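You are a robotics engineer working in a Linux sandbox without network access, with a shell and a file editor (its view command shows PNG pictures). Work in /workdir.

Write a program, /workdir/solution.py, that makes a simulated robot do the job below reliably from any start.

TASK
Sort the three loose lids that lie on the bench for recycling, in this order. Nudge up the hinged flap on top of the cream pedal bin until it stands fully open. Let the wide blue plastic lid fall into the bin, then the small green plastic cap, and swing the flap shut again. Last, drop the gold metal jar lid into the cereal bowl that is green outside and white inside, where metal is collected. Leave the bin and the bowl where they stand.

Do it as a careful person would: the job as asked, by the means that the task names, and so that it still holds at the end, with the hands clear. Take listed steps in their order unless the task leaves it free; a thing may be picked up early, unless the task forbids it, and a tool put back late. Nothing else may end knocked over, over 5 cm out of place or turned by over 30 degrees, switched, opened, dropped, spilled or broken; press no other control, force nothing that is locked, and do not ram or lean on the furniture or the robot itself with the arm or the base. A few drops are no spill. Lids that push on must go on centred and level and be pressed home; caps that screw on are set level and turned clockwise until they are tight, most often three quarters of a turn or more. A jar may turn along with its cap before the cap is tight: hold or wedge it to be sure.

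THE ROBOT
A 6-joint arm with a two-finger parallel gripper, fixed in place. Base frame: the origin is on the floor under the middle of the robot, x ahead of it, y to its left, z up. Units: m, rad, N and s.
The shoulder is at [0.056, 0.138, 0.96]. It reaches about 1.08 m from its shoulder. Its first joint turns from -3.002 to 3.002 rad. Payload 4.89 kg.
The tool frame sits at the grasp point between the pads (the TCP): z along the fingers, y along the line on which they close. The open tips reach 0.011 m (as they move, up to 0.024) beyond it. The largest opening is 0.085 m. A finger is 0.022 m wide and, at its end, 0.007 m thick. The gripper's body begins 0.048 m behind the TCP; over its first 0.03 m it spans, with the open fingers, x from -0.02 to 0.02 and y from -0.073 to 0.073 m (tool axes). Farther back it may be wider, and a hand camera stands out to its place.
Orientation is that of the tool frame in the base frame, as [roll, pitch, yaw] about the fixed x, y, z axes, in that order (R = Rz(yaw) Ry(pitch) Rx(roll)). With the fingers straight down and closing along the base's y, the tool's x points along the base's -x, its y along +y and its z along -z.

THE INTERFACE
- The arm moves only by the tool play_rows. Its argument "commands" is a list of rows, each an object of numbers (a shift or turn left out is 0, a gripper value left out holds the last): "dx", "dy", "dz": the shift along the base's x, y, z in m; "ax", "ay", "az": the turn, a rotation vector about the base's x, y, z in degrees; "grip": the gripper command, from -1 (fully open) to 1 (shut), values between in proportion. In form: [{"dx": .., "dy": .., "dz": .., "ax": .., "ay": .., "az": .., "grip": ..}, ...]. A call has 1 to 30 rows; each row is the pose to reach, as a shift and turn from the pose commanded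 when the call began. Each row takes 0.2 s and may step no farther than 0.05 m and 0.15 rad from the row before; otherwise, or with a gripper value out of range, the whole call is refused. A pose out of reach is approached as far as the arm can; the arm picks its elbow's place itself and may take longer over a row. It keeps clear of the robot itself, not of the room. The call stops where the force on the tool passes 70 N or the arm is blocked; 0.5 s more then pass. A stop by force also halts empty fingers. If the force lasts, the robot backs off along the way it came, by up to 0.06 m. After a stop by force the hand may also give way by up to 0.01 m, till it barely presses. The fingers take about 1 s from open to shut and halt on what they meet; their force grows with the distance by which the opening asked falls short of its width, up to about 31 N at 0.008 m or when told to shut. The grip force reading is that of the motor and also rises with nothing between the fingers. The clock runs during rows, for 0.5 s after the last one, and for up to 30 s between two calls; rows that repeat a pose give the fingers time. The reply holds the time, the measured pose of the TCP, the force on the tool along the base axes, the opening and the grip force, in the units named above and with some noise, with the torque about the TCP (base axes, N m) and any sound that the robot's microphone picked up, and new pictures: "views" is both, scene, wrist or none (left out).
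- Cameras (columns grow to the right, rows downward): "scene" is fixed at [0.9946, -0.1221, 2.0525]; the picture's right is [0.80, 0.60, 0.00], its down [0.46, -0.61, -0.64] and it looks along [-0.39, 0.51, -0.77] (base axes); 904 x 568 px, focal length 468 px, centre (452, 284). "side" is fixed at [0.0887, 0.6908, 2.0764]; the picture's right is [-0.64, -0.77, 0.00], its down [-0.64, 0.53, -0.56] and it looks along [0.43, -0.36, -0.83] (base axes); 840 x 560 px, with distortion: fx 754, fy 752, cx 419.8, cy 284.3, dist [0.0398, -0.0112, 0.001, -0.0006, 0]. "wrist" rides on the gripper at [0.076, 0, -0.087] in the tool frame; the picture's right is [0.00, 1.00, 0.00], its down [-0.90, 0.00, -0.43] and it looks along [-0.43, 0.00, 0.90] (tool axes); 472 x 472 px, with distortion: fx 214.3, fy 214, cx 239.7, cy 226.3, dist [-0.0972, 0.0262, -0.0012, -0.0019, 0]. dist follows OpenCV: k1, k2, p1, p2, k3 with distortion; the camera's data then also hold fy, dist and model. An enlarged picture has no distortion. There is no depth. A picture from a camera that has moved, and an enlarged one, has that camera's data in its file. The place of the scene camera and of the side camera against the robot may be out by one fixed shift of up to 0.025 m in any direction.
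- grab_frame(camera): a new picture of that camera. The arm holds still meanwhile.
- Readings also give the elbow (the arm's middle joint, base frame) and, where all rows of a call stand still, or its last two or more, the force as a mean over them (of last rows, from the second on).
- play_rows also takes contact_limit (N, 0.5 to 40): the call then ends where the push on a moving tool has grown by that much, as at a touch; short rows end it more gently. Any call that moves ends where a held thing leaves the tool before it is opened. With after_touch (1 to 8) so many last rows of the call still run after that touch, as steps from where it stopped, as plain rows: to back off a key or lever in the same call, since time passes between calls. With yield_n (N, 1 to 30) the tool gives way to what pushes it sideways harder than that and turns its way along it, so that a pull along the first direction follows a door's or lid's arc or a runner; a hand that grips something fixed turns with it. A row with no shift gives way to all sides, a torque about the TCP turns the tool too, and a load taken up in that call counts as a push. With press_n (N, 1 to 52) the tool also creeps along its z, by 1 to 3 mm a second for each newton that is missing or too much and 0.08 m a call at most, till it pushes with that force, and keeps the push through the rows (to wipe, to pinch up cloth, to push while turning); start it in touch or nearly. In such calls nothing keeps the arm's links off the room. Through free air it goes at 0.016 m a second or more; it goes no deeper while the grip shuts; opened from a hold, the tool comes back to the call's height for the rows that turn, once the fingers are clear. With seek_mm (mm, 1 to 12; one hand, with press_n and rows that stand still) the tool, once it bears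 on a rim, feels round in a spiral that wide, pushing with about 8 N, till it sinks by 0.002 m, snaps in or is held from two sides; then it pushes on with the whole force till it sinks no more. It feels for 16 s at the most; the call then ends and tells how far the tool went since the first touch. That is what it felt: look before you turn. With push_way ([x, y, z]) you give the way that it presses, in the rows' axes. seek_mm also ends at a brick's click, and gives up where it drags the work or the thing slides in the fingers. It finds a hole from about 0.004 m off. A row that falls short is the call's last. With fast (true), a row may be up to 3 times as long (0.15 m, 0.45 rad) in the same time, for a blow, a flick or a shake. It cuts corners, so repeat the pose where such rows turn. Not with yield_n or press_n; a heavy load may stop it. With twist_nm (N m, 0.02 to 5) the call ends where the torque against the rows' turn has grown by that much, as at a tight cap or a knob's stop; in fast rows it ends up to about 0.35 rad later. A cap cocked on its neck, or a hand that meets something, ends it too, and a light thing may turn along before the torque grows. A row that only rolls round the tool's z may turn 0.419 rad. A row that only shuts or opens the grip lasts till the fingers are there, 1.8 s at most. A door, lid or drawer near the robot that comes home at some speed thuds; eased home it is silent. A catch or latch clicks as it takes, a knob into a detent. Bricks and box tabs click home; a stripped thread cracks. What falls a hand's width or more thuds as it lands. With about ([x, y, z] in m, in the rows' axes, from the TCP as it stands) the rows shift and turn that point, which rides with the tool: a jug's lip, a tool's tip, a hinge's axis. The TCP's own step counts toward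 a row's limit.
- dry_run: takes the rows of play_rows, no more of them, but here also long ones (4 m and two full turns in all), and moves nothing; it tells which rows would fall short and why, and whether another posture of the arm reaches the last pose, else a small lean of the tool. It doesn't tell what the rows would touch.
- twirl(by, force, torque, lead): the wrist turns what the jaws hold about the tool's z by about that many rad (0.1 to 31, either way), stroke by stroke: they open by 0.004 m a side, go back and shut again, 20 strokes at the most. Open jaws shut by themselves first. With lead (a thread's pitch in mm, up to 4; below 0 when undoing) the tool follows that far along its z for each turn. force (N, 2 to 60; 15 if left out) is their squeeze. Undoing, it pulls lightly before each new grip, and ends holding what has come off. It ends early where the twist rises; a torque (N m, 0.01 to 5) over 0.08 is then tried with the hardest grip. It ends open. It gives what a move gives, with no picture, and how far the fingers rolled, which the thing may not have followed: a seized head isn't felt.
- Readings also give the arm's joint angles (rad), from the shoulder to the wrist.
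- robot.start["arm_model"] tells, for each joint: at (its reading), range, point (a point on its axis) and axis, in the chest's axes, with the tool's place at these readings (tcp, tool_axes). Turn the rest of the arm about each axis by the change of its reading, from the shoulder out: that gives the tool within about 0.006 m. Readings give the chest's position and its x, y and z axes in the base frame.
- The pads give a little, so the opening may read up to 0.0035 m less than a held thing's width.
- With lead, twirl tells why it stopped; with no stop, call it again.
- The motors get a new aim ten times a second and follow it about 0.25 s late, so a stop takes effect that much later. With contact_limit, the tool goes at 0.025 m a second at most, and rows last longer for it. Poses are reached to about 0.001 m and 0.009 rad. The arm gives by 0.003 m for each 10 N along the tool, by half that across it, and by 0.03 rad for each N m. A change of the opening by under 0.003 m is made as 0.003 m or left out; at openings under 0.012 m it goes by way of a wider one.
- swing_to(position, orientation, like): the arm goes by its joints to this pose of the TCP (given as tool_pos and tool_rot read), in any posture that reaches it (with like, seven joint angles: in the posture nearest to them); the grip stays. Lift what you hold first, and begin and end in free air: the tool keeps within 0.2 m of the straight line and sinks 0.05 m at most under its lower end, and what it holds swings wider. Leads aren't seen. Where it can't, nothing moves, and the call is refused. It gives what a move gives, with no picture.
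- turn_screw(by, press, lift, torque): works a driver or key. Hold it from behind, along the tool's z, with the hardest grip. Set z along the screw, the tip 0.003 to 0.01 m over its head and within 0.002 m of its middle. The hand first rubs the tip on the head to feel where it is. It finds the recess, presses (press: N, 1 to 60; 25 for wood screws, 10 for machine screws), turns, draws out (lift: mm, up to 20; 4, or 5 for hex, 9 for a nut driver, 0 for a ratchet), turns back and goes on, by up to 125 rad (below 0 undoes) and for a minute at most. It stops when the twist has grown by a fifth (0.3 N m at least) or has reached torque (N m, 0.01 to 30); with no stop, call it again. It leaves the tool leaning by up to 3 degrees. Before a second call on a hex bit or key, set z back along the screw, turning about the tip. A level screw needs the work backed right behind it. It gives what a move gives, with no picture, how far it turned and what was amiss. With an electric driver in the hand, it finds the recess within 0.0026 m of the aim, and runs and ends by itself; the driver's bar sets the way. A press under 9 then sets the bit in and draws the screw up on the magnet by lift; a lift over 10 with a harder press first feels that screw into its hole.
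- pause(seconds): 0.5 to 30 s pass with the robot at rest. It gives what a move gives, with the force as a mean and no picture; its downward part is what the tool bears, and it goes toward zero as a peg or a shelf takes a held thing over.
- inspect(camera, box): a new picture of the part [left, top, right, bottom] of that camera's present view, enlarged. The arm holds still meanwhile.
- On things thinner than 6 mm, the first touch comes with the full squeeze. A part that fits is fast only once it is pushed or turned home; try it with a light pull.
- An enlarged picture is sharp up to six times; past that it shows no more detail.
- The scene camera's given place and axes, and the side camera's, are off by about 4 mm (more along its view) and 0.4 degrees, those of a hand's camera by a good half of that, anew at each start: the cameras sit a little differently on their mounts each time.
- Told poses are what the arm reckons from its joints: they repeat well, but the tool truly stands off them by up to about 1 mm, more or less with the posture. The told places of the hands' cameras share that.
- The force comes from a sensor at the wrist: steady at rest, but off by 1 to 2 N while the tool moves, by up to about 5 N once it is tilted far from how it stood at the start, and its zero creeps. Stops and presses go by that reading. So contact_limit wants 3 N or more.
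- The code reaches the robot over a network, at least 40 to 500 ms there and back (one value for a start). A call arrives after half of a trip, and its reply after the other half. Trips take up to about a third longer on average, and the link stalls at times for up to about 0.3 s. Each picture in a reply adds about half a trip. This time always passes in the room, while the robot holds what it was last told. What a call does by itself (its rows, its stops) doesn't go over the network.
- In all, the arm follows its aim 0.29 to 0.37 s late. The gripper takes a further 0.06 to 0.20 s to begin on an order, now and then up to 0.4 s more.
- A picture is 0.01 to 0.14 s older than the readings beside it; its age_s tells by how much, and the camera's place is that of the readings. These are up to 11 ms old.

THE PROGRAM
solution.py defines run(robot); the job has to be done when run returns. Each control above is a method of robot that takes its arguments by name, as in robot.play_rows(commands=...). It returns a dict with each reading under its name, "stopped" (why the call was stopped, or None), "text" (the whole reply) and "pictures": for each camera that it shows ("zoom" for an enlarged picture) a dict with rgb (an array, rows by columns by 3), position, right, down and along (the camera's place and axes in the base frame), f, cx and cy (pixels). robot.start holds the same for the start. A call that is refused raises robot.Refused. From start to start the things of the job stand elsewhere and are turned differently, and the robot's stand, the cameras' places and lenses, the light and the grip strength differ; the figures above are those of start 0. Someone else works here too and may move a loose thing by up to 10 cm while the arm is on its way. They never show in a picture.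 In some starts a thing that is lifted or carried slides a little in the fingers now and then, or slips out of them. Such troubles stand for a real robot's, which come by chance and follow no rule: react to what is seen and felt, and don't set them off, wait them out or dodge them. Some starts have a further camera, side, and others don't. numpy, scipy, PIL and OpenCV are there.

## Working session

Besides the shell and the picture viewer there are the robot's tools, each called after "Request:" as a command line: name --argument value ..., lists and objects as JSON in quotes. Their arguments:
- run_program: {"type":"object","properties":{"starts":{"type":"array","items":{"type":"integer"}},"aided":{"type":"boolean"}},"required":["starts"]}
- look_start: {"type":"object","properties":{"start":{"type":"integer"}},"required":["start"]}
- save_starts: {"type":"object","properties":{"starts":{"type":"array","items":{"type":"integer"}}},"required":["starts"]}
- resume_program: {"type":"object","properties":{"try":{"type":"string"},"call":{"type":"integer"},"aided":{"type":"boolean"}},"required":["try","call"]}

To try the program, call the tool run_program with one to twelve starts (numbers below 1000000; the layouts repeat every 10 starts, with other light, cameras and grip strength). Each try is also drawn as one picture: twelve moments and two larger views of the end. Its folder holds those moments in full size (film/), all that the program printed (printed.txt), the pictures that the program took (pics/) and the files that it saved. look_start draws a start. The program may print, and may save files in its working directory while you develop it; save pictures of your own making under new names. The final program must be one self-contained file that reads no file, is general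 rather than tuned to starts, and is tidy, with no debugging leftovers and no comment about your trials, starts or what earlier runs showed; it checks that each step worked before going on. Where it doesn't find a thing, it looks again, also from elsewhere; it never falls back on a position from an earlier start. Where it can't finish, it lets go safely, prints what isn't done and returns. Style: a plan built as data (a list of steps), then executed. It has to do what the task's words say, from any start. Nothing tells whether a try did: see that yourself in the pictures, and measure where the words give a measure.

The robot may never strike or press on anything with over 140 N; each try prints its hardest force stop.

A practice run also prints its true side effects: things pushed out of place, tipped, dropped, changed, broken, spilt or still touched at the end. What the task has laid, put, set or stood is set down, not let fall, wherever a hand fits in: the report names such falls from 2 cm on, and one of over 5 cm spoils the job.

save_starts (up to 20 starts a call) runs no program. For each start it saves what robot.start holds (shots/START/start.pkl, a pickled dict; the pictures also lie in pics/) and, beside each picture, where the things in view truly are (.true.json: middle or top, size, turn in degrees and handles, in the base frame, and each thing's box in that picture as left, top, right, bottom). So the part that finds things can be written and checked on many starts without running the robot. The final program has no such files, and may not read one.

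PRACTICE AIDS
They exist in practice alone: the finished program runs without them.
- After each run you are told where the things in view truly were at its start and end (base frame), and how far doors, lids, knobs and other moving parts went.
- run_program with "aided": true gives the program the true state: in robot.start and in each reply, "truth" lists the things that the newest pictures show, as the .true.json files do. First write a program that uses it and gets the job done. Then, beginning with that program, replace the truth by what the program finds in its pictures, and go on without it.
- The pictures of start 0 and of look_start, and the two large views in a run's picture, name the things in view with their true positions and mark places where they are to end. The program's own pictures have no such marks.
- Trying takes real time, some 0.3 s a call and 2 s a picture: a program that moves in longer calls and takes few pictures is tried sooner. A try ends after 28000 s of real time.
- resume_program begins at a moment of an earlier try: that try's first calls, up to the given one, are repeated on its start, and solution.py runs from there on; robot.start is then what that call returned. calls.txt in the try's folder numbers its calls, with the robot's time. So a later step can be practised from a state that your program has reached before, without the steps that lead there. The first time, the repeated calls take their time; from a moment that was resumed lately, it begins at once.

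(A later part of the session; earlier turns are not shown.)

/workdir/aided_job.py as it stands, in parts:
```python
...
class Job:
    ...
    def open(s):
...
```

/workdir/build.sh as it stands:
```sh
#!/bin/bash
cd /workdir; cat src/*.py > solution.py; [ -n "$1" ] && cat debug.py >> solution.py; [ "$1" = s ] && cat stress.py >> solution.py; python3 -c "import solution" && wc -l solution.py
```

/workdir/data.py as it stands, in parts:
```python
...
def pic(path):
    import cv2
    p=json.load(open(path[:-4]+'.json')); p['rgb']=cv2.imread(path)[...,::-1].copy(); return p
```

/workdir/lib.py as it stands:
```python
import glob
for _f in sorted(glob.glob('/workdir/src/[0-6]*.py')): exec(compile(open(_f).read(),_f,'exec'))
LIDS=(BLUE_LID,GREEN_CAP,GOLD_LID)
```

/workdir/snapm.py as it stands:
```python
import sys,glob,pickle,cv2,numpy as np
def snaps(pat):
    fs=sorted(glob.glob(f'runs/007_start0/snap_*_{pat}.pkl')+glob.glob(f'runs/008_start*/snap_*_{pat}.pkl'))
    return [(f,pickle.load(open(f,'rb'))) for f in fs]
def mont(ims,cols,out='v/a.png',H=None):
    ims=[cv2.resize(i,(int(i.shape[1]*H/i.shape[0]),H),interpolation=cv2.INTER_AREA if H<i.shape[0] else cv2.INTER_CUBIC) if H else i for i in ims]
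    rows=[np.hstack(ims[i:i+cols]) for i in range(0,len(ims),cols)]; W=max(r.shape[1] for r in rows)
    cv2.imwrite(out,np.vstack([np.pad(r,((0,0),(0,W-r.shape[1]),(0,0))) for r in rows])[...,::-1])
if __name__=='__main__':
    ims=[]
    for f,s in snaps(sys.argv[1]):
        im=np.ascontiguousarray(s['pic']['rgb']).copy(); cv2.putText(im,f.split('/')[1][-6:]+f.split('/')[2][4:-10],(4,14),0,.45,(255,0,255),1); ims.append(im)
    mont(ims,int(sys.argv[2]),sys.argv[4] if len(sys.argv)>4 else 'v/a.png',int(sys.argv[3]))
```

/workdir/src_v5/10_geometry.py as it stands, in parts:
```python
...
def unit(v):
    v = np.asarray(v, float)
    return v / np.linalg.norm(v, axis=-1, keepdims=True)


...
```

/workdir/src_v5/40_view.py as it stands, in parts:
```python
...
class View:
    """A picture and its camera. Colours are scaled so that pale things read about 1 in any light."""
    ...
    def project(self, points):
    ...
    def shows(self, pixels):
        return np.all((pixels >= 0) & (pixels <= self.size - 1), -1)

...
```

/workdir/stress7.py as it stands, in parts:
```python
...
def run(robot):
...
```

Request:
resume_program --try "028_start317" --call 127

```text
start 317: the program ran to its end; ended at 386 s after 36 calls; force stops 0; side effects: none; picture: runs/031_start317/film.png
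truly, at the start (base frame, m): pedal bin lid middle [0.48, 0.482, 1.263], turned to -0.0 degrees (shut 0.0, open 94.0); lid middle [0.834, 0.127, 0.913], turned -45.0 degrees; pedal bin middle [0.481, 0.481, 1.072], turned -135.0 degrees; lid middle [0.665, 0.24, 0.909], turned -45.0 degrees; lid middle [0.764, 0.198, 0.907], turned -45.0 degrees; cereal bowl middle [0.905, 0.362, 0.934], turned -122.0 degrees
truly, at the end (base frame, m): pedal bin lid middle [0.48, 0.482, 1.263], turned to -0.0 degrees (shut 0.0, open 94.0); pedal bin middle [0.481, 0.481, 1.072], turned -135.0 degrees; lid middle [0.908, 0.365, 0.915], turned -31.0 degrees; cereal bowl middle [0.905, 0.363, 0.934], turned -121.0 degrees; mug middle [1.054, 0.163, 0.947], turned 155.0 degrees; kitchen scale tare button middle [1.032, 0.473, 0.919], slid to -0.0 (shut 0.0, open 0.002); sink stopper middle [1.124, 0.304, 0.917], turned -45.0 degrees; kitchen scale middle [1.054, 0.573, 0.909], turned -45.0 degrees; measuring jug middle [1.209, 0.46, 0.972], turned -45.0 degrees; kettle lid middle [0.823, 0.704, 1.115], turned to -0.0 degrees (shut 0.0, open 82.0)
truly, parts that move: pedal bin lid turns from 0 (shut) to 94 (open) degrees: -0 at the start, -0 to -0 on the way, -0 at the end; kitchen scale tare button slides from 0 (shut) to 2 (open) mm: -0 at the start, -0 to -0 on the way, -0 at the end; kettle lid turns from 0 (shut) to 82 (open) degrees: -0 at the start, -0 to -0 on the way, -0 at the end; cutlery drawer slides from 0 (shut) to 380 (open) mm: 0.1 at the start, 0.1 to 0.1 on the way, 0.1 at the end
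All steps are done.
```

```bash
cd /workdir && ./build.sh d; cat stress8.py >> solution.py
```

```text
1321 solution.py
```

Request:
run_program --starts '[100,102,105,107]' --aided true

```text
start 100: the program ran to its end; ended at 751 s after 313 calls; force stops 0; side effects: none; picture: runs/032_start100/film.png
truly, at the start (base frame, m): pedal bin lid middle [0.48, 0.482, 1.263], turned to -0.0 degrees (shut 0.0, open 94.0); lid middle [0.834, 0.127, 0.913], turned -45.0 degrees; pedal bin middle [0.481, 0.481, 1.072], turned -135.0 degrees; lid middle [0.665, 0.24, 0.909], turned -45.0 degrees; lid middle [0.764, 0.198, 0.907], turned -45.0 degrees; cereal bowl middle [0.938, 0.351, 0.934], turned 68.0 degrees
truly, at the end (base frame, m): pedal bin lid middle [0.48, 0.482, 1.263], turned to -0.0 degrees (shut 0.0, open 94.0); lid middle [1.137, 0.09, 0.93], turned -147.0 degrees; pedal bin middle [0.481, 0.481, 1.072], turned -135.0 degrees; lid middle [0.961, 0.495, 0.92], turned -26.0 degrees; lid middle [0.928, 0.159, 0.907], turned -70.0 degrees; cereal bowl middle [0.938, 0.351, 0.934], turned 68.0 degrees; kettle lid middle [0.823, 0.704, 1.115], turned to -0.0 degrees (shut 0.0, open 82.0); kitchen scale tare button middle [1.032, 0.473, 0.919], slid to -0.0 (shut 0.0, open 0.002); kettle middle [0.804, 0.724, 1.014], turned 135.0 degrees; kitchen scale middle [1.054, 0.573, 0.909], turned -45.0 degrees; kettle base middle [0.826, 0.701, 0.911], turned 135.0 degrees; mug middle [0.622, 0.58, 0.947], turned -75.0 degrees; kettle base plug middle [1.038, 0.783, 1.06], turned -45.0 degrees; kettle base cord middle [0.99, 0.775, 0.934]; kettle switch middle [0.855, 0.809, 0.938], turned to 0.0 degrees (shut 0.0, open 14.0);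 measuring jug middle [1.209, 0.46, 0.972], turned -45.0 degrees
truly, parts that move: pedal bin lid turns from 0 (shut) to 94 (open) degrees: -0 at the start, -0 to -0 on the way, -0 at the end; kitchen scale tare button slides from 0 (shut) to 2 (open) mm: -0 at the start, -0 to -0 on the way, -0 at the end; kettle lid turns from 0 (shut) to 82 (open) degrees: -0 at the start, -0 to -0 on the way, -0 at the end; cutlery drawer slides from 0 (shut) to 380 (open) mm: 0.1 at the start, 0.1 to 0.1 on the way, 0.1 at the end; towel drawer slides from 0 (shut) to 380 (open) mm: 0 at the start, 0 to 0 on the way, 0 at the end; pedal turns from 0 (shut) to 6 (open) degrees: -0 at the start, -0 to -0 on the way, -0 at the end; kettle switch turns from 0 (shut) to 14 (open) degrees: 0 at the start, 0 to 0 on the way, 0 at the end; toaster browning dial turns from 0 (shut) to 250 (open) degrees: 100 at the start, 100 to 100 on the way, 100 at the end
RESULT gold ([0.698, 0.489, 0.907], 0) ok [] ['mug 600mm -130deg']
RESULT gold ([0.941, 0.204, 0.907], 0) ok [] []
RESULT blue ([0.802, 0.453, 0.913], 0) ok [] ['mug 600mm -130deg']
RESULT blue ([1.137, 0.09, 0.93], 142) FAIL ['the blue lid is nowhere to be seen'] []
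RESULT green ([0.961, 0.495, 0.92], 131) FAIL ['the green cap lies where the hand cannot', 'the green cap lies where the hand cannot', 'the green cap lies where the hand cannot', 'the green cap lies where the hand cannot'] ['mug 600mm 130deg']
RESULT green ([0.961, 0.495, 0.92], 131) FAIL ['the green cap lies where the hand cannot', 'the green cap lies where the hand cannot', 'the green cap lies where the hand cannot', 'the green cap lies where the hand cannot'] []
All steps are done.

start 102: the program ran to its end; ended at 580 s after 282 calls; force stops 0; side effects: none; picture: runs/032_start102/film.png
truly, at the start (base frame, m): pedal bin lid middle [0.515, 0.517, 1.263], turned to -0.0 degrees (shut 0.0, open 94.0); lid middle [0.87, 0.163, 0.913], turned -45.0 degrees; pedal bin middle [0.516, 0.516, 1.072], turned -135.0 degrees; lid middle [0.7, 0.276, 0.909], turned -45.0 degrees; lid middle [0.799, 0.233, 0.907], turned -45.0 degrees; cereal bowl middle [0.873, 0.416, 0.934], turned 59.0 degrees
truly, at the end (base frame, m): pedal bin lid middle [0.515, 0.517, 1.263], turned to -0.0 degrees (shut 0.0, open 94.0); lid middle [0.995, 0.387, 0.913], turned -32.0 degrees; pedal bin middle [0.516, 0.516, 1.072], turned -135.0 degrees; lid middle [1.086, 0.083, 0.909], turned -5.0 degrees; lid middle [0.802, 0.387, 0.907], turned 63.0 degrees; cereal bowl middle [0.873, 0.416, 0.934], turned 58.0 degrees; mug middle [1.089, 0.198, 0.947], turned 155.0 degrees; breakfast plate middle [1.28, 0.064, 0.912], turned -45.0 degrees; teaspoon middle [1.096, -0.106, 0.907], turned -45.0 degrees; cutlery drawer middle [1.019, 0.093, 0.746], slid to 0.0001 (shut 0.0, open 0.38); sink stopper middle [1.16, 0.339, 0.917], turned -45.0 degrees; dish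 brush middle [1.336, 0.262, 0.92], turned -41.0 degrees; sponge middle [1.492, 0.134, 0.916]; kitchen scale tare button middle [1.067, 0.508, 0.919], slid to -0.0 (shut 0.0, open 0.002)
truly, parts that move: pedal bin lid turns from 0 (shut) to 94 (open) degrees: -0 at the start, -0 to -0 on the way, -0 at the end; kettle lid turns from 0 (shut) to 82 (open) degrees: -0 at the start, -0 to -0 on the way, -0 at the end; kitchen scale tare button slides from 0 (shut) to 2 (open) mm: -0 at the start, -0 to -0 on the way, -0 at the end; cutlery drawer slides from 0 (shut) to 380 (open) mm: 0.1 at the start, 0.1 to 0.1 on the way, 0.1 at the end; towel drawer slides from 0 (shut) to 380 (open) mm: 0 at the start, 0 to 0 on the way, 0 at the end; pedal turns from 0 (shut) to 6 (open) degrees: -0 at the start, -0 to -0 on the way, -0 at the end; toaster browning dial turns from 0 (shut) to 250 (open) degrees: 100 at the start, 100 to 100 on the way, 100 at the end
RESULT gold ([0.75, 0.502, 0.907], 0) ok [] ['mug 600mm -130deg']
RESULT gold ([0.802, 0.387, 0.907], 0) FAIL ['the gold lid is nowhere to be seen'] []
RESULT blue ([0.995, 0.387, 0.913], 0) FAIL ['the blue lid lies where the hand cannot ', 'the blue lid lies where the hand cannot ', 'the blue lid lies where the hand cannot ', 'the blue lid lies where the hand cannot '] ['mug 600mm 130deg']
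RESULT blue ([0.995, 0.387, 0.913], 0) FAIL ['the blue lid lies where the hand cannot ', 'the blue lid lies where the hand cannot ', 'the blue lid lies where the hand cannot ', 'the blue lid lies where the hand cannot '] []
RESULT green ([1.004, 0.157, 0.909], 0) ok [] []
RESULT green ([1.117, 0.074, 0.909], 0) ok [] []
All steps are done.

start 105: the program ran to its end; ended at 428 s after 242 calls; force stops 0; side effects: none; picture: runs/032_start105/film.png
truly, at the start (base frame, m): pedal bin lid middle [0.404, 0.533, 1.263], turned to -0.0 degrees (shut 0.0, open 94.0); lid middle [0.87, 0.163, 0.913], turned -45.0 degrees; pedal bin middle [0.405, 0.532, 1.072], turned -138.0 degrees; lid middle [0.7, 0.276, 0.909], turned -45.0 degrees; lid middle [0.799, 0.233, 0.907], turned -45.0 degrees; cereal bowl middle [0.81, 0.447, 0.934], turned 88.0 degrees
truly, at the end (base frame, m): pedal bin lid middle [0.404, 0.533, 1.263], turned to -0.0 degrees (shut 0.0, open 94.0); lid middle [1.08, 0.268, 0.913], turned -34.0 degrees; pedal bin middle [0.405, 0.532, 1.072], turned -138.0 degrees; lid middle [0.987, 0.251, 0.909], turned -146.0 degrees; lid middle [0.927, 0.191, 0.907], turned -110.0 degrees; cereal bowl middle [0.806, 0.446, 0.934], turned 86.0 degrees; mug middle [1.095, 0.201, 0.947], turned 155.0 degrees; sink stopper middle [1.16, 0.339, 0.917], turned -45.0 degrees; kitchen scale tare button middle [1.067, 0.508, 0.919], slid to -0.0 (shut 0.0, open 0.002); cutlery drawer middle [1.019, 0.093, 0.746], slid to 0.0001 (shut 0.0, open 0.38); measuring jug middle [1.245, 0.495, 0.972], turned -45.0 degrees; breakfast plate middle [1.28, 0.064, 0.912], turned -45.0 degrees; dish brush middle [1.336, 0.262, 0.92], turned -41.0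 degrees; kitchen scale middle [1.089, 0.608, 0.909], turned -45.0 degrees
truly, parts that move: pedal bin lid turns from 0 (shut) to 94 (open) degrees: -0 at the start, -0 to -0 on the way, -0 at the end; kettle lid turns from 0 (shut) to 82 (open) degrees: -0 at the start, -0 to -0 on the way, -0 at the end; kitchen scale tare button slides from 0 (shut) to 2 (open) mm: -0 at the start, -0 to -0 on the way, -0 at the end; cutlery drawer slides from 0 (shut) to 380 (open) mm: 0.1 at the start, 0.1 to 0.1 on the way, 0.1 at the end; toaster browning dial turns from 0 (shut) to 250 (open) degrees: 100 at the start, 100 to 100 on the way, 100 at the end; toaster lever slides from 0 (shut) to 76 (open) mm: -0 at the start, -0 to -0 on the way, -0 at the end
RESULT gold ([0.879, 0.338, 0.907], 0) ok [] ['mug 600mm -130deg']
RESULT gold ([0.733, 0.4, 0.907], 0) ok [] ['cereal bowl 4mm -2deg']
RESULT blue ([1.08, 0.268, 0.913], 0) FAIL ['the blue lid is nowhere to be seen'] []
RESULT blue ([1.08, 0.268, 0.913], 0) FAIL ['the blue lid is nowhere to be seen'] []
RESULT green ([1.034, 0.186, 0.909], 180) ok [] ['mug 7mm 0deg']
RESULT green ([1.043, 0.134, 0.909], 180) ok [] []
All steps are done.

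start 107: the program ran to its end; ended at 839 s after 418 calls; force stops 0; side effects: none; picture: runs/032_start107/film.png
truly, at the start (base frame, m): pedal bin lid middle [0.48, 0.482, 1.263], turned to -0.0 degrees (shut 0.0, open 94.0); lid middle [0.834, 0.127, 0.913], turned -45.0 degrees; pedal bin middle [0.481, 0.481, 1.072], turned -135.0 degrees; lid middle [0.665, 0.24, 0.909], turned -45.0 degrees; lid middle [0.764, 0.198, 0.907], turned -45.0 degrees; cereal bowl middle [0.905, 0.362, 0.934], turned -122.0 degrees
truly, at the end (base frame, m): pedal bin lid middle [0.48, 0.482, 1.263], turned to -0.0 degrees (shut 0.0, open 94.0); lid middle [0.891, 0.512, 0.913], turned -102.0 degrees; pedal bin middle [0.481, 0.481, 1.072], turned -135.0 degrees; lid middle [0.793, 0.272, 0.909], turned -3.0 degrees; lid middle [1.01, 0.301, 0.907], turned -37.0 degrees; cereal bowl middle [0.897, 0.354, 0.934], turned -126.0 degrees; mug middle [1.054, 0.158, 0.947], turned 162.0 degrees; kitchen scale tare button middle [1.032, 0.473, 0.919], slid to -0.0 (shut 0.0, open 0.002); sink stopper middle [1.124, 0.304, 0.917], turned -45.0 degrees; mug middle [0.622, 0.58, 0.947], turned -75.0 degrees; kitchen scale middle [1.054, 0.573, 0.909], turned -45.0 degrees; cutlery drawer middle [0.984, 0.057, 0.746], slid to 0.0001 (shut 0.0, open 0.38); kettle lid middle [0.823, 0.704, 1.115], turned to -0.0 degrees (shut 0.0, open 82.0); measuring jug middle [1.209, 0.46, 0.972], turned -45.0 degrees; kettle base middle [0.826, 0.701, 0.911], turned 135.0 degrees; kettle middle [0.804, 0.724, 1.014], turned 135.0 degrees
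truly, parts that move: pedal bin lid turns from 0 (shut) to 94 (open) degrees: -0 at the start, -0 to -0 on the way, -0 at the end; kitchen scale tare button slides from 0 (shut) to 2 (open) mm: -0 at the start, -0 to -0 on the way, -0 at the end; kettle lid turns from 0 (shut) to 82 (open) degrees: -0 at the start, -0 to -0 on the way, -0 at the end; cutlery drawer slides from 0 (shut) to 380 (open) mm: 0.1 at the start, 0.1 to 0.1 on the way, 0.1 at the end; towel drawer slides from 0 (shut) to 380 (open) mm: 0 at the start, 0 to 0 on the way, 0 at the end; kettle switch turns from 0 (shut) to 14 (open) degrees: 0 at the start, 0 to 0 on the way, 0 at the end; toaster browning dial turns from 0 (shut) to 250 (open) degrees: 100 at the start, 100 to 100 on the way, 100 at the end; pedal turns from 0 (shut) to 6 (open) degrees: -0 at the start, -0 to -0 on the way, -0 at the end
RESULT gold ([0.818, 0.25, 0.907], 0) ok [] ['mug 600mm -130deg']
RESULT gold ([1.01, 0.301, 0.907], 0) FAIL ['the arm stopped short: stopped in row 16', 'the arm stopped short: stopped in row 16', 'the arm stopped short: stopped in row 16', 'the fingers closed to 0.047 m, not on th'] ['mug 5mm 7deg']
RESULT blue ([0.778, 0.382, 0.913], 180) ok [] ['mug 604mm 123deg']
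RESULT blue ([0.891, 0.512, 0.913], 180) FAIL ['the fingers closed to 0.052 m, not on th', 'the fingers closed to 0.052 m, not on th', 'the fingers closed to 0.052 m, not on th', 'the fingers closed to 0.052 m, not on th'] ['cereal bowl 3mm -4deg']
RESULT green ([1.005, -0.047, 0.909], 180) ok [] ['mug 604mm 123deg']
RESULT green ([0.837, 0.303, 0.909], 180) ok [] ['cereal bowl 9mm 0deg']
All steps are done.
```

```bash
cd /workdir && for s in 102 105; do echo "== $s"; grep -v '^ *mouth' runs/032_start$s/log.txt | cut -c1-170 | awk '/RESULT/{n++} n>=1 && n<=4'; done | head -190
```

```text
== 102
RESULT gold ([0.799, 0.233, 0.907], 0) ok [] []
      spot_bowl [0.872, 0.419, 0.899] 0.53 eye[0.71, 0.36, 1.19]
      spot_lid [0.751, 0.507, 0.906] 0.41 eye[0.75, 0.5, 1.25]
      choose_grasp [0.751, 0.507, 0.906] w0.061 cl180 tilt-18
      spot_lid [0.748, 0.5, 0.906] 0.50 eye[0.75, 0.39, 1.04]
 107.9 [0.7478, 0.4988, 0.9151] F [0.3, -0.4, 0.8] w 0.0814 stopped in row 10: the force on the tool changed by as much  []
 110.8 grip [0.748, 0.496, 0.923] 0.0601
 120.8 [0.7456, 0.3843, 1.0394] F [-0.2, -0.2, 0.0] w 0.0853  ['heard: thud']
RESULT gold ([0.75, 0.502, 0.907], 0) ok [] ['mug 600mm -130deg']
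      spot_bowl [0.872, 0.419, 0.899] 0.54 eye[0.71, 0.36, 1.19]
      spot_lid [0.803, 0.393, 0.906] 0.31 eye[0.75, 0.38, 1.25]
      spot_lid [0.799, 0.392, 0.93] 0.24E22 eye[0.8, 0.39, 1.26]
      spot_lid [0.795, 0.385, 0.93] 0.36E69 eye[1.14, -0.2, 1.82]
      spot_lid [0.8, 0.394, 0.93] 0.23E15 eye[0.8, 0.39, 1.26]
      spot_lid [0.802, 0.41, 0.906] 0.41 eye[0.55, -0.6, 2.11]
      spot_lid [0.804, 0.392, 0.906] 0.31 eye[0.75, 0.38, 1.36]
      spot_lid [0.794, 0.388, 0.906] 0.27 eye[0.77, 0.42, 1.32]
      spot_lid [0.799, 0.389, 0.93] 0.15E27 eye[0.76, 0.19, 1.32]
      spot_lid [0.809, 0.371, 0.93] 0.15E-110 eye[0.86, 0.26, 1.27]
      spot_lid  eye[0.88, 0.01, 1.32]
trouble the gold lid is nowhere to be seen
RESULT gold ([0.802, 0.387, 0.907], 0) FAIL ['the gold lid is nowhere to be seen'] []
      spot_bowl [0.872, 0.419, 0.899] 0.54 eye[0.71, 0.36, 1.19]
      spot_lid [0.859, 0.177, 0.912] 0.63 [1.047, 0.227, 0.932] 0.21E12 [0.627, 0.571, 0.932] 0.17E32 eye[1.14, -0.2, 1.82]
      spot_lid [0.867, 0.165, 0.912] 0.55 eye[0.71, 0.36, 1.19]
      spot_lid [0.872, 0.181, 0.912] 0.62 eye[0.55, -0.6, 2.11]
      spot_lid [0.872, 0.166, 0.912] 0.54 [1.086, 0.196, 0.932] 0.33E9 eye[0.86, 0.18, 1.26]
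      choose_grasp [0.872, 0.166, 0.912] w0.066 cl288 tilt54
      spot_lid [0.871, 0.162, 0.912] 0.59 eye[0.84, 0.16, 1.1]
 181.2 [0.8637, 0.1592, 0.9152] F [-3.0, -0.6, 2.2] w 0.0853 stopped in row 13: the force on the tool changed by as much  []
 184.1 grip [0.864, 0.159, 0.922] 0.0655
 194.3 [0.9899, 0.3862, 1.0393] F [-2.6, -1.4, 0.2] w 0.0853  ['heard: thud']
RESULT blue ([0.87, 0.163, 0.913], 0) ok [] []
      spot_bowl [0.872, 0.419, 0.899] 0.54 eye[0.71, 0.36, 1.19]
      spot_lid [0.998, 0.39, 0.912] 0.50 [1.092, 0.203, 0.932] 0.34E-37 eye[0.85, 0.35, 1.22]
trouble the blue lid lies where the hand cannot take it
      spot_bowl [0.872, 0.419, 0.899] 0.54 eye[0.71, 0.36, 1.19]
      spot_lid [0.997, 0.39, 0.912] 0.50 [1.092, 0.202, 0.932] 0.33E-28 eye[0.86, 0.35, 1.23]
trouble the blue lid lies where the hand cannot take it
      spot_bowl [0.872, 0.419, 0.899] 0.54 eye[0.7, 0.36, 1.19]
      spot_lid [0.997, 0.39, 0.912] 0.50 [1.092, 0.203, 0.932] 0.33E-29 eye[0.86, 0.35, 1.23]
trouble the blue lid lies where the hand cannot take it
      spot_bowl [0.872, 0.419, 0.899] 0.54 eye[0.7, 0.36, 1.19]
      spot_lid [0.997, 0.39, 0.912] 0.50 [1.092, 0.202, 0.932] 0.33E-28 eye[0.86, 0.35, 1.23]
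trouble the blue lid lies where the hand cannot take it
== 105
RESULT gold ([0.799, 0.233, 0.907], 0) ok [] []
      spot_bowl [0.808, 0.444, 0.901] 0.54 eye[0.64, 0.38, 1.2]
      spot_lid [0.876, 0.342, 0.908] 0.51 eye[0.8, 0.31, 1.24]
      choose_grasp [0.876, 0.342, 0.908] w0.061 cl336 tilt36
      spot_lid [0.877, 0.34, 0.908] 0.57 eye[0.86, 0.31, 1.09]
 103.2 [0.8765, 0.3391, 0.9168] F [-0.9, 0.1, 0.4] w 0.0813 stopped in row 11: the force on the tool changed by as much  []
 105.7 grip [0.874, 0.334, 0.924] 0.06
 114.5 [0.7186, 0.3654, 1.0419] F [-0.7, 0.3, -0.1] w 0.0852  ['heard: thud']
RESULT gold ([0.879, 0.338, 0.907], 0) ok [] ['mug 600mm -130deg']
      spot_bowl [0.808, 0.443, 0.901] 0.56 eye[0.64, 0.38, 1.2]
      spot_lid [0.73, 0.403, 0.908] 0.43 eye[0.72, 0.36, 1.25]
      spot_lid [0.729, 0.403, 0.908] 0.42 eye[0.73, 0.4, 1.26]
      choose_grasp [0.729, 0.403, 0.908] w0.061 cl108 tilt-18
      spot_lid [0.727, 0.4, 0.908] 0.36 [1.141, 0.383, 0.908] 0.17 eye[0.63, 0.37, 1.04]
 161.6 [0.7238, 0.3991, 0.9152] F [0.1, -0.4, 0.5] w 0.0813 stopped in row 10: the force on the tool changed by as much  []
 164.1 grip [0.724, 0.399, 0.924] 0.0609
 174.0 [0.9828, 0.1989, 1.0418] F [-0.1, 0.0, -0.6] w 0.0852  ['heard: thud']
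RESULT gold ([0.733, 0.4, 0.907], 0) ok [] ['cereal bowl 4mm -2deg']
      spot_bowl [0.804, 0.443, 0.901] 0.55 eye[0.64, 0.38, 1.2]
      spot_lid [0.872, 0.151, 0.934] 0.41E-94 [1.135, 0.185, 0.934] 0.35E38 [1.056, -0.279, 0.914] 0.18 eye[0.06, 0.82, 2.01]
      spot_lid [0.863, 0.155, 0.914] 0.52 eye[0.64, 0.38, 1.2]
      spot_lid [0.869, 0.163, 0.914] 0.53 [0.487, 0.587, 0.914] 0.20 [0.298, 0.583, 0.934] 0.19E66 eye[1.12, -0.01, 2.0]
      spot_lid [0.864, 0.165, 0.914] 0.51 [1.079, 0.199, 0.934] 0.32E10 eye[0.87, 0.16, 1.27]
      choose_grasp [0.864, 0.165, 0.914] w0.066 cl288 tilt54
      spot_lid [0.864, 0.162, 0.914] 0.54 eye[0.83, 0.15, 1.1]
 204.7 [0.8567, 0.1595, 0.9154] F [-0.6, 0.4, -0.2] w 0.0852 stopped in row 14: the force on the tool changed by as much  []
 207.3 grip [0.856, 0.16, 0.922] 0.0657
 217.3 [1.0564, 0.3085, 1.0412] F [-0.3, 0.5, -0.9] w 0.0852  ['heard: thud']
RESULT blue ([0.866, 0.161, 0.913], 0) ok [] []
      spot_bowl [0.804, 0.442, 0.901] 0.54 eye[0.64, 0.38, 1.2]
      spot_lid [1.077, 0.271, 0.914] 0.42 [1.098, 0.194, 0.914] 0.23 eye[0.92, 0.28, 1.22]
      spot_lid [1.14, -0.464, 0.934] 0.19E43 [1.104, -0.212, 0.914] 0.18 eye[0.06, 0.82, 2.01]
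      spot_lid [1.076, 0.271, 0.914] 0.42 [1.091, 0.198, 0.914] 0.23 eye[0.92, 0.28, 1.22]
      spot_lid [0.615, 0.061, 0.934] 0.22E2 [1.088, 0.272, 0.914] 0.18 [0.881, 0.288, 0.934] 0.18E-28 eye[1.12, -0.01, 2.0]
      spot_lid [1.076, 0.271, 0.914] 0.40 [1.084, 0.2, 0.914] 0.20 eye[0.94, 0.25, 1.23]
      spot_lid  eye[0.61, 0.06, 1.29]
      spot_lid [1.076, 0.271, 0.914] 0.44 [1.087, 0.199, 0.914] 0.23 eye[0.87, 0.28, 1.32]
      spot_lid  eye[0.95, 0.1, 1.27]
      spot_lid [1.074, 0.265, 0.914] 0.41 [0.933, 0.748, 0.934] 0.16E-20 eye[0.77, 0.44, 1.21]
trouble the blue lid is nowhere to be seen
```

```bash
cd /workdir && cat > near.py <<'E'
import data,pickle,glob,sys
exec(open('lib.py').read())
from snapm import mont
def crops(run,c,lo,hi,n=6):
    ims=[]; c=np.array(c)
    for f in sorted(glob.glob(f'runs/{run}/pics/*_wrist.png')):
        k=int(f.split('/')[-1].split('_')[0])
        if not lo<=k<=hi: continue
        p=data.pic(f); v=View(p,.9); d=(c-v.eye)@v.axes[2]; px=v.project(c)
        if d<.05 or not v.shows(px) or (unit(c-v.eye)@v.axes[2])<.75: continue
        k=150/(214*.13/d); M=np.array([[k,0,150-k*px[0]],[0,k,150-k*px[1]]])
        im=cv2.warpAffine(p['rgb'],M,(300,300),flags=cv2.INTER_CUBIC)
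        cv2.putText(im,run[-3:]+' '+f[-13:-10],(4,20),0,.7,(255,0,255),2); ims.append(im)
    ims=ims[-n:] if n>0 else ims[:-n]
    return ims+[np.zeros((300,300,3),np.uint8)]*(abs(n)-len(ims))
if __name__=='__main__':
    mont(crops('032_start102',[.802,.387,.907],0,999)+crops('032_start105',[1.08,.268,.913],0,999)+crops('032_start100',[1.137,.09,.93],0,999)+crops('032_start100',[.961,.495,.92],0,999)+crops('032_start107',[.891,.512,.913],0,400)+crops('032_start107',[1.01,.301,.907],0,200),6)
E
python near.py
```

```text
(no output)
```

View /workdir/v/a.png

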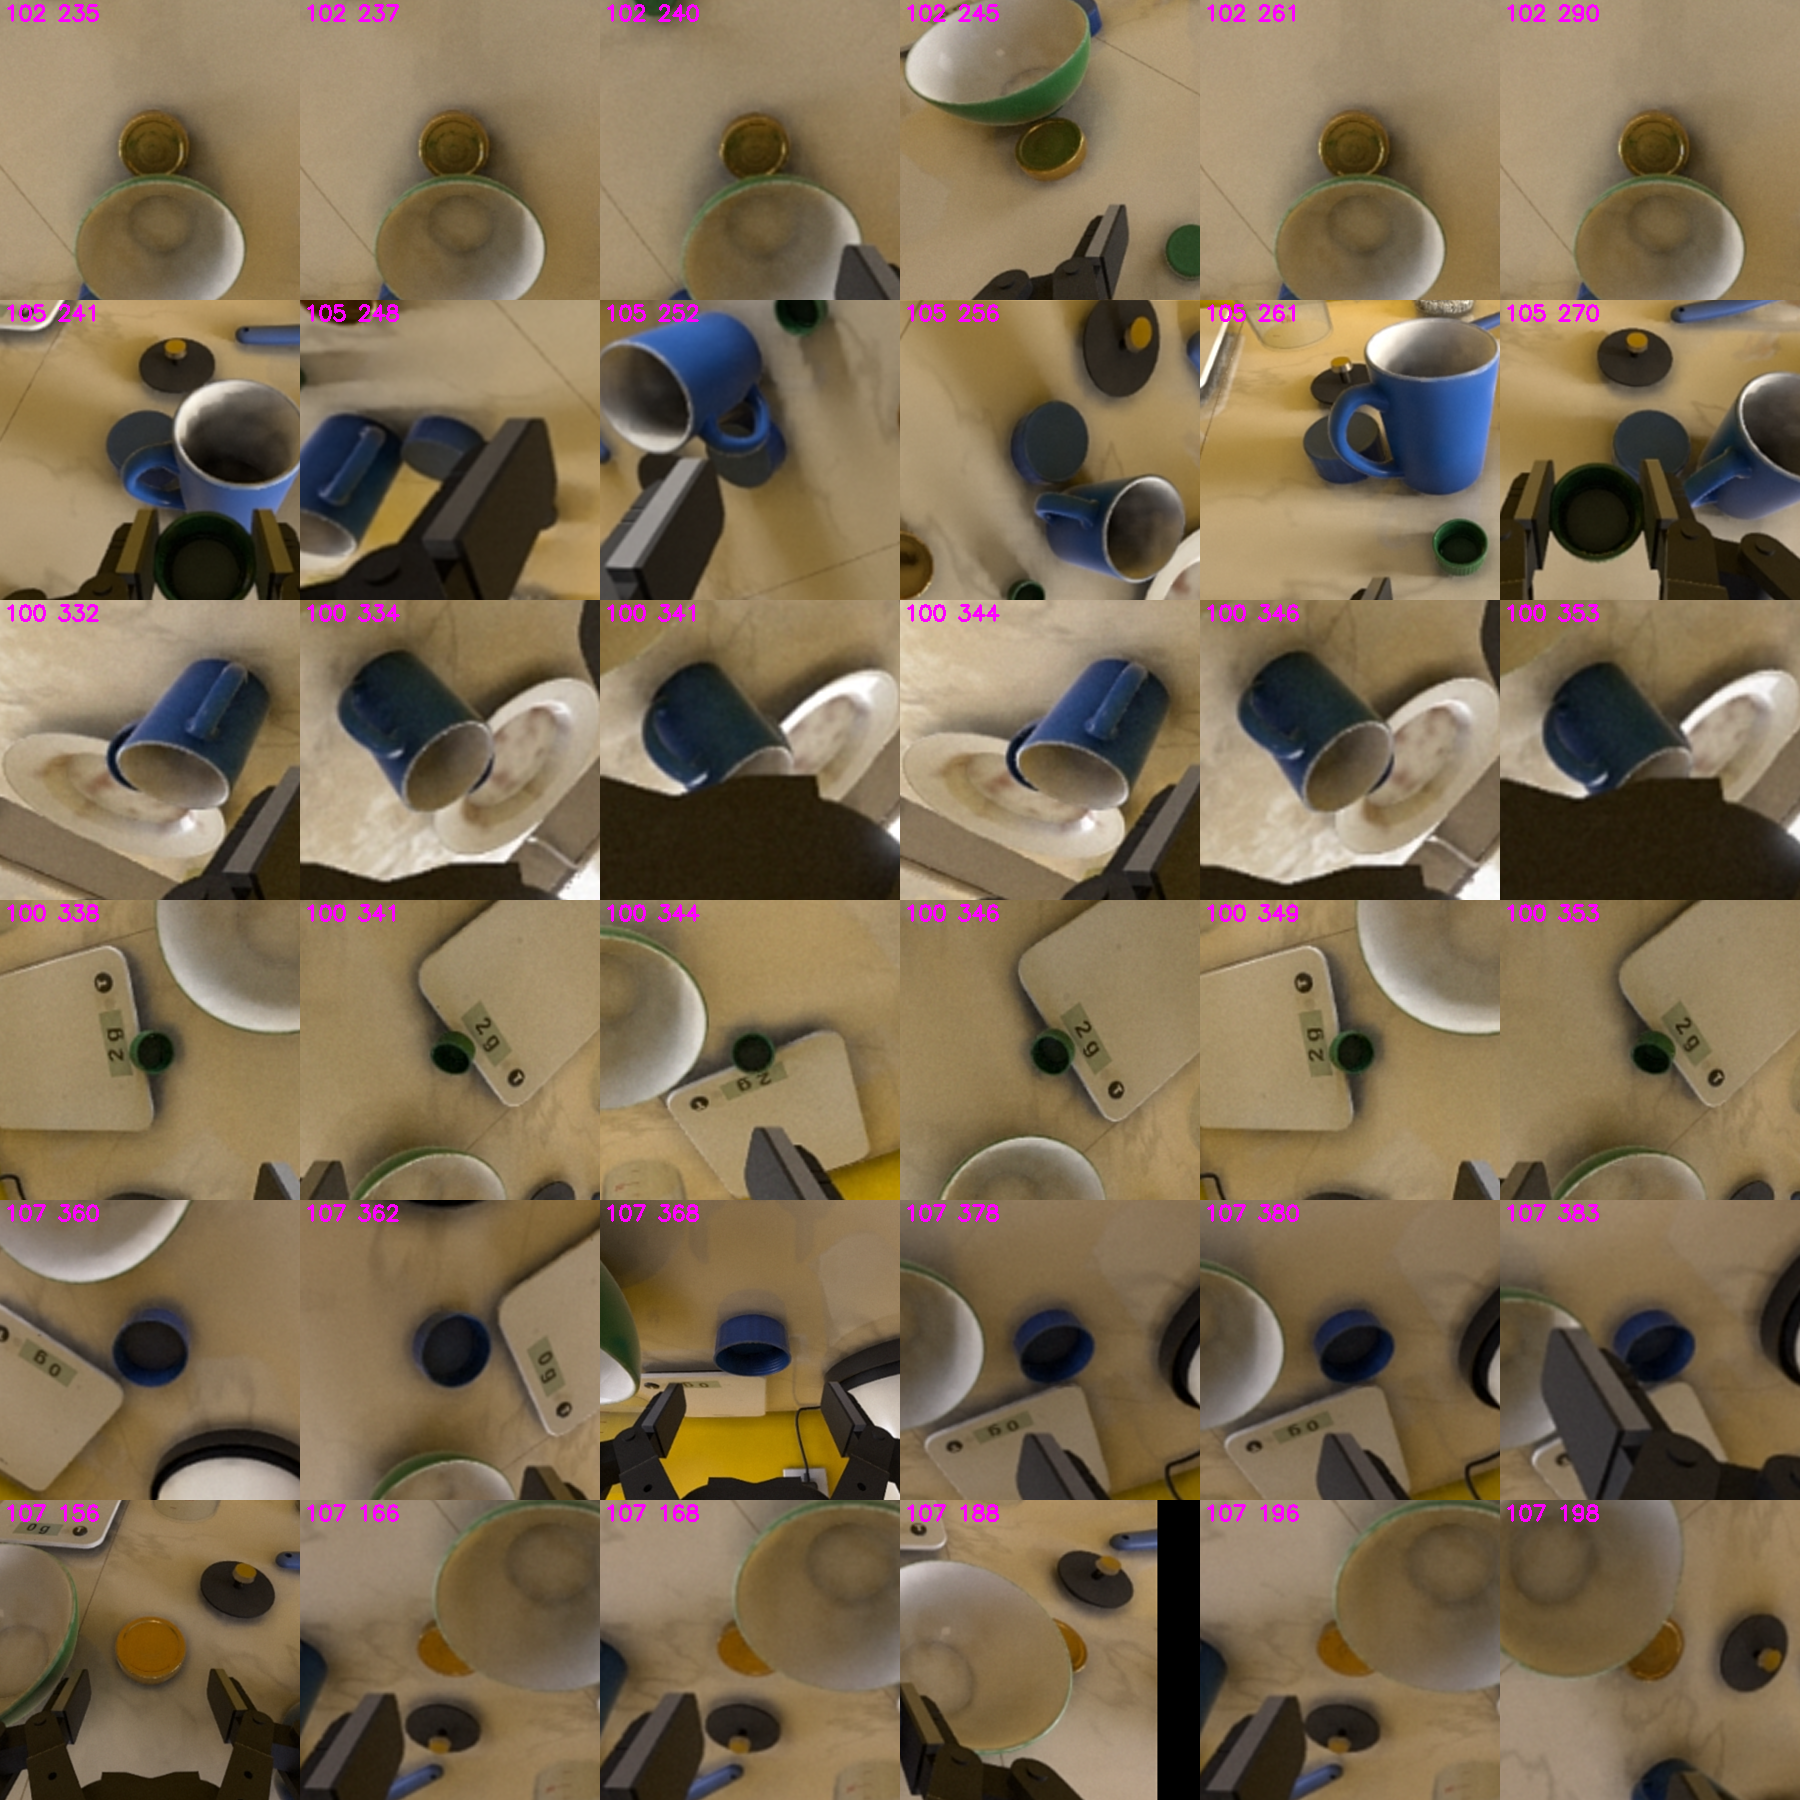

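```bash
cd /workdir && cat slips.py; python slips.py 2>&1 | tail -40
```

```text
import glob,re,collections,numpy as np
tab=collections.defaultdict(list); per=collections.defaultdict(list)
for f in sorted(glob.glob('runs/*/log.txt')):
    if f[5:8]<'011': continue
    L=open(f).read().split('\n'); g=None
    for i,l in enumerate(L):
        m=re.search(r'choose_grasp (\[.*\]) w(\S+) cl(\S+) tilt(\S+)',l)
        if m: g=m.groups()
        m=re.search(r'(\S+) grip (\[.*\]) (\S+)',l)
        if m and g and abs(float(m.group(3))-float(g[1]))<.005:
            nxt=next((x for x in L[i+1:] if x.strip()),''); real='left the tool; the' in nxt or ('stopped in row' in nxt and 'left' in nxt)
            p=np.array(eval(m.group(2)))
            tab[g[1],abs(int(g[3]))].append(real); per[f[5:-8]].append(real)
            if real:
                q=np.array(eval(re.search(r'\[[^]]*\]',nxt).group(0)))
                print(f[5:-8],g[1:],'z %.3f w %s'%(p[2],m.group(3)),'after %.1f s, %.2f m up'%(float(nxt.split()[0])-float(m.group(1)),q[2]-p[2]))
for k in sorted(tab): print(k,sum(tab[k]),len(tab[k]))
print({k:''.join('.S'[x] for x in v) for k,v in per.items() if any(v)}, len(per))
011_start22 ('0.037', '120', '0') z 0.925 w 0.0361 after 6.9 s, 0.50 m up
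013_start3 ('0.066', '45', '0') z 0.921 w 0.0656 after 3.4 s, 0.21 m up
014_start3 ('0.066', '45', '0') z 0.921 w 0.0643 after 1.7 s, 0.09 m up
016_start41 ('0.061', '12', '-18') z 0.924 w 0.0605 after 3.4 s, 0.20 m up
016_start45 ('0.037', '264', '36') z 0.927 w 0.0363 after 6.3 s, 0.35 m up
016_start47 ('0.066', '252', '36') z 0.924 w 0.0641 after 6.6 s, 0.34 m up
018_start3 ('0.037', '228', '54') z 0.923 w 0.0358 after 1.7 s, 0.06 m up
018_start3 ('0.037', '264', '36') z 0.928 w 0.0365 after 5.9 s, 0.32 m up
018_start5 ('0.066', '288', '54') z 0.922 w 0.0655 after 5.8 s, 0.33 m up
023_start204 ('0.037', '264', '54') z 0.923 w 0.0364 after 3.3 s, 0.17 m up
024_start100 ('0.037', '264', '54') z 0.924 w 0.0363 after 4.1 s, 0.20 m up
024_start100 ('0.037', '96', '-18') z 0.929 w 0.0363 after 4.0 s, 0.22 m up
024_start101 ('0.066', '204', '36') z 0.924 w 0.0656 after 3.5 s, 0.22 m up
027_start113 ('0.037', '228', '54') z 0.923 w 0.036 after 2.6 s, 0.12 m up
032_start100 ('0.061', '96', '-18') z 0.925 w 0.0605 after 3.2 s, 0.17 m up
('0.018', 15) 0 1
('0.037', 0) 1 25
('0.037', 18) 1 1
('0.037', 30) 0 2
('0.037', 36) 2 21
('0.037', 54) 4 44
('0.061', 0) 0 12
('0.061', 15) 0 1
('0.061', 18) 2 51
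('0.061', 36) 0 2
('0.061', 54) 0 2
('0.066', 0) 2 17
('0.066', 15) 0 14
('0.066', 18) 0 6
('0.066', 36) 2 26
('0.066', 45) 0 2
('0.066', 54) 1 35
{'011_start22': '.S', '013_start3': '...S.....', '014_start3': '.....S.......', '016_start41': '..S.', '016_start45': '.S..', '016_start47': 'S...', '018_start3': '.SS..', '018_start5': 'S...', '023_start204': '.S....', '024_start100': '.SS.', '024_start101': 'S', '027_start113': '.S..', '032_start100': 'S......'} 72
```

```bash
cd /workdir && grep -v '^ *mouth' runs/032_start107/log.txt | cut -c1-170 | awk '/RESULT/{n++} n==2||n==5' | head -150
```

```text
RESULT gold ([0.818, 0.25, 0.907], 0) ok [] ['mug 600mm -130deg']
      spot_bowl [0.905, 0.363, 0.897] 0.53 eye[0.73, 0.32, 1.19]
      spot_lid [1.009, 0.303, 0.904] 0.46 eye[0.86, 0.27, 1.22]
      choose_grasp [1.009, 0.303, 0.904] w0.061 cl324 tilt54
 158.9 [0.976, 0.2567, 0.9641] F [-1.1, 1.6, 1.2] w 0.0726 stopped in row 16: the force on the tool changed by as much  []
trouble the arm stopped short: stopped in row 16: the force on the tool changed by as much as was asked; the commanded pose now lies on the row's line, as far along as th
      spot_bowl [0.905, 0.363, 0.897] 0.53 eye[0.73, 0.32, 1.19]
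      spot_lid [1.01, 0.303, 0.904] 0.45 eye[0.87, 0.28, 1.23]
      choose_grasp [1.01, 0.303, 0.904] w0.061 cl324 tilt54
 198.8 [0.9756, 0.2567, 0.9608] F [-1.4, 1.5, -0.5] w 0.0726 stopped in row 16: the force on the tool changed by as much  []
trouble the arm stopped short: stopped in row 16: the force on the tool changed by as much as was asked; the commanded pose now lies on the row's line, as far along as th
      spot_bowl [0.905, 0.363, 0.897] 0.53 eye[0.73, 0.32, 1.19]
      spot_lid [1.009, 0.303, 0.904] 0.45 eye[0.87, 0.28, 1.23]
      choose_grasp [1.009, 0.303, 0.904] w0.061 cl336 tilt54
 236.4 [0.9863, 0.2512, 0.9616] F [-0.9, 1.1, -0.2] w 0.0726 stopped in row 16: the force on the tool changed by as much  []
trouble the arm stopped short: stopped in row 16: the force on the tool changed by as much as was asked; the commanded pose now lies on the row's line, as far along as th
      spot_bowl [0.905, 0.363, 0.897] 0.54 eye[0.73, 0.32, 1.19]
      spot_lid [1.009, 0.303, 0.904] 0.45 eye[0.87, 0.28, 1.23]
      choose_grasp [1.009, 0.303, 0.904] w0.061 cl324 tilt54
      spot_lid [1.013, 0.305, 0.904] 0.37 eye[0.96, 0.24, 1.07]
 277.3 [0.9801, 0.2584, 0.9524] F [-2.0, 1.5, -0.6] w 0.0726 stopped in row 2: the force on the tool changed by as much a []
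trouble the fingers closed to 0.047 m, not on the gold lid
RESULT blue ([0.778, 0.382, 0.913], 180) ok [] ['mug 604mm 123deg']
      spot_bowl [0.905, 0.363, 0.897] 0.52 eye[0.73, 0.32, 1.19]
      spot_lid [0.891, 0.513, 0.91] 0.38 [0.891, 0.513, 0.91] 0.37 eye[0.73, 0.44, 1.22]
      spot_lid [0.891, 0.521, 0.91] 0.50 [1.032, 0.158, 0.93] 0.23E29 [0.467, 0.627, 0.93] 0.18E41 eye[0.85, -0.12, 2.08]
      spot_lid [0.891, 0.513, 0.91] 0.36 [0.891, 0.513, 0.91] 0.36 eye[0.73, 0.44, 1.22]
      spot_lid [0.911, 0.504, 0.91] 0.50 [0.923, 0.252, 0.93] 0.23E13 [1.075, 0.018, 0.93] 0.22E-104 eye[0.08, 0.55, 2.08]
      spot_lid [0.891, 0.513, 0.91] 0.31 eye[0.76, 0.46, 1.23]
      spot_lid [1.058, 0.158, 0.91] 0.31 eye[0.85, 0.24, 1.27]
      spot_lid [1.056, 0.139, 0.93] 0.20E51 eye[0.93, 0.03, 1.25]
      spot_lid [0.89, 0.513, 0.91] 0.41 [0.89, 0.513, 0.91] 0.41 eye[0.69, 0.42, 1.32]
      spot_lid [0.892, 0.513, 0.91] 0.34 eye[0.81, 0.49, 1.27]
      spot_lid [1.069, 0.154, 0.91] 0.37 eye[0.81, 0.27, 1.27]
      spot_lid [1.037, 0.152, 0.93] 0.25E24 eye[0.93, 0.11, 1.27]
      choose_grasp [0.891, 0.513, 0.91] w0.066 cl312 tilt36
      spot_lid [0.89, 0.512, 0.91] 0.40 eye[0.87, 0.49, 1.09]
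 467.2 [0.8764, 0.5, 0.9451] F [-0.8, 1.0, 2.9] w 0.0851 stopped in row 12: the force on the tool changed by as much  []
trouble the fingers closed to 0.052 m, not on the blue lid
      spot_bowl [0.905, 0.361, 0.897] 0.52 eye[0.73, 0.32, 1.19]
      spot_lid [0.892, 0.514, 0.91] 0.31 eye[0.76, 0.46, 1.23]
      spot_lid [0.891, 0.521, 0.91] 0.52 [1.032, 0.158, 0.93] 0.23E29 [0.796, 0.695, 0.93] 0.18E5 eye[0.85, -0.12, 2.08]
      spot_lid [0.89, 0.512, 0.91] 0.31 eye[0.76, 0.46, 1.23]
      spot_lid [0.91, 0.504, 0.91] 0.52 [1.095, -0.054, 0.93] 0.24E-117 [0.96, 0.195, 0.93] 0.21E9 eye[0.08, 0.55, 2.08]
      spot_lid  eye[0.95, -0.03, 1.25]
      spot_lid [1.039, 0.158, 0.93] 0.25E31 eye[0.89, 0.19, 1.27]
      spot_lid [0.892, 0.514, 0.91] 0.35 [0.892, 0.514, 0.91] 0.35 eye[0.72, 0.44, 1.32]
      spot_lid [0.892, 0.513, 0.91] 0.34 eye[0.77, 0.48, 1.21]
      spot_lid [1.066, 0.154, 0.91] 0.37 [1.113, -0.266, 0.91] 0.19 eye[0.84, 0.29, 1.27]
      spot_lid [1.044, 0.154, 0.93] 0.32E30 eye[0.88, 0.13, 1.21]
      choose_grasp [0.892, 0.514, 0.91] w0.066 cl120 tilt-36
      spot_lid [0.892, 0.514, 0.91] 0.66 eye[0.76, 0.44, 1.0]
 531.4 [0.8734, 0.5041, 0.9471] F [-1.5, 1.8, 0.9] w 0.0771 stopped in row 11: the force on the tool changed by as much  []
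trouble the fingers closed to 0.052 m, not on the blue lid
      spot_bowl [0.904, 0.36, 0.897] 0.52 eye[0.73, 0.32, 1.19]
      spot_lid [0.893, 0.515, 0.91] 0.31 eye[0.76, 0.46, 1.23]
      spot_lid [0.891, 0.521, 0.91] 0.52 [1.031, 0.16, 0.93] 0.23E27 eye[0.85, -0.12, 2.08]
      spot_lid [0.893, 0.514, 0.91] 0.31 eye[0.76, 0.46, 1.23]
      spot_lid [0.91, 0.504, 0.91] 0.52 [1.099, -0.053, 0.93] 0.25E-122 [0.963, 0.197, 0.93] 0.22E13 eye[0.08, 0.55, 2.08]
      spot_lid  eye[0.96, -0.03, 1.25]
      spot_lid [1.068, 0.153, 0.91] 0.34 [0.885, 0.516, 0.91] 0.18 eye[0.82, 0.19, 1.25]
      spot_lid [0.892, 0.513, 0.91] 0.37 [1.097, -0.301, 0.91] 0.16 eye[0.72, 0.44, 1.32]
      spot_lid [0.891, 0.513, 0.91] 0.32 eye[0.77, 0.48, 1.21]
      spot_lid [1.068, 0.154, 0.91] 0.39 eye[0.84, 0.3, 1.27]
      spot_lid [1.045, 0.154, 0.93] 0.32E31 eye[0.89, 0.13, 1.21]
      choose_grasp [0.893, 0.515, 0.91] w0.066 cl324 tilt36
      spot_lid [0.891, 0.512, 0.91] 0.41 eye[0.87, 0.49, 1.09]
 593.6 [0.881, 0.498, 0.9449] F [-0.4, 1.1, 2.2] w 0.0851 stopped in row 13: the force on the tool changed by as much  []
trouble the fingers closed to 0.052 m, not on the blue lid
      spot_bowl [0.904, 0.361, 0.897] 0.51 eye[0.73, 0.31, 1.19]
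      spot_lid [0.893, 0.515, 0.91] 0.32 eye[0.76, 0.46, 1.23]
      spot_lid [0.891, 0.52, 0.91] 0.49 [1.033, 0.156, 0.93] 0.22E23 eye[0.85, -0.12, 2.08]
      spot_lid [0.893, 0.515, 0.91] 0.31 eye[0.76, 0.46, 1.23]
      spot_lid [0.911, 0.504, 0.91] 0.51 [1.102, -0.041, 0.93] 0.24E-100 [0.966, 0.2, 0.93] 0.23E16 eye[0.08, 0.55, 2.08]
      spot_lid  eye[0.96, -0.02, 1.25]
      spot_lid [1.068, 0.153, 0.91] 0.33 [0.887, 0.516, 0.91] 0.19 eye[0.82, 0.19, 1.25]
      spot_lid [0.893, 0.515, 0.91] 0.36 [1.1, -0.3, 0.91] 0.17 [0.936, 0.796, 0.91] 0.16 eye[0.72, 0.44, 1.32]
      spot_lid [0.891, 0.512, 0.91] 0.31 eye[0.77, 0.48, 1.21]
      spot_lid [1.069, 0.154, 0.91] 0.38 eye[0.84, 0.29, 1.27]
      spot_lid [1.044, 0.153, 0.93] 0.32E31 eye[0.89, 0.13, 1.21]
      choose_grasp [0.893, 0.515, 0.91] w0.066 cl132 tilt-36
      spot_lid [0.892, 0.515, 0.91] 0.66 [1.115, 0.445, 0.91] 0.19 eye[0.78, 0.41, 1.0]
 658.8 [0.8768, 0.5018, 0.9464] F [-1.2, 0.1, 2.8] w 0.0851 stopped in row 12: the force on the tool changed by as much  []
trouble the fingers closed to 0.052 m, not on the blue lid
```

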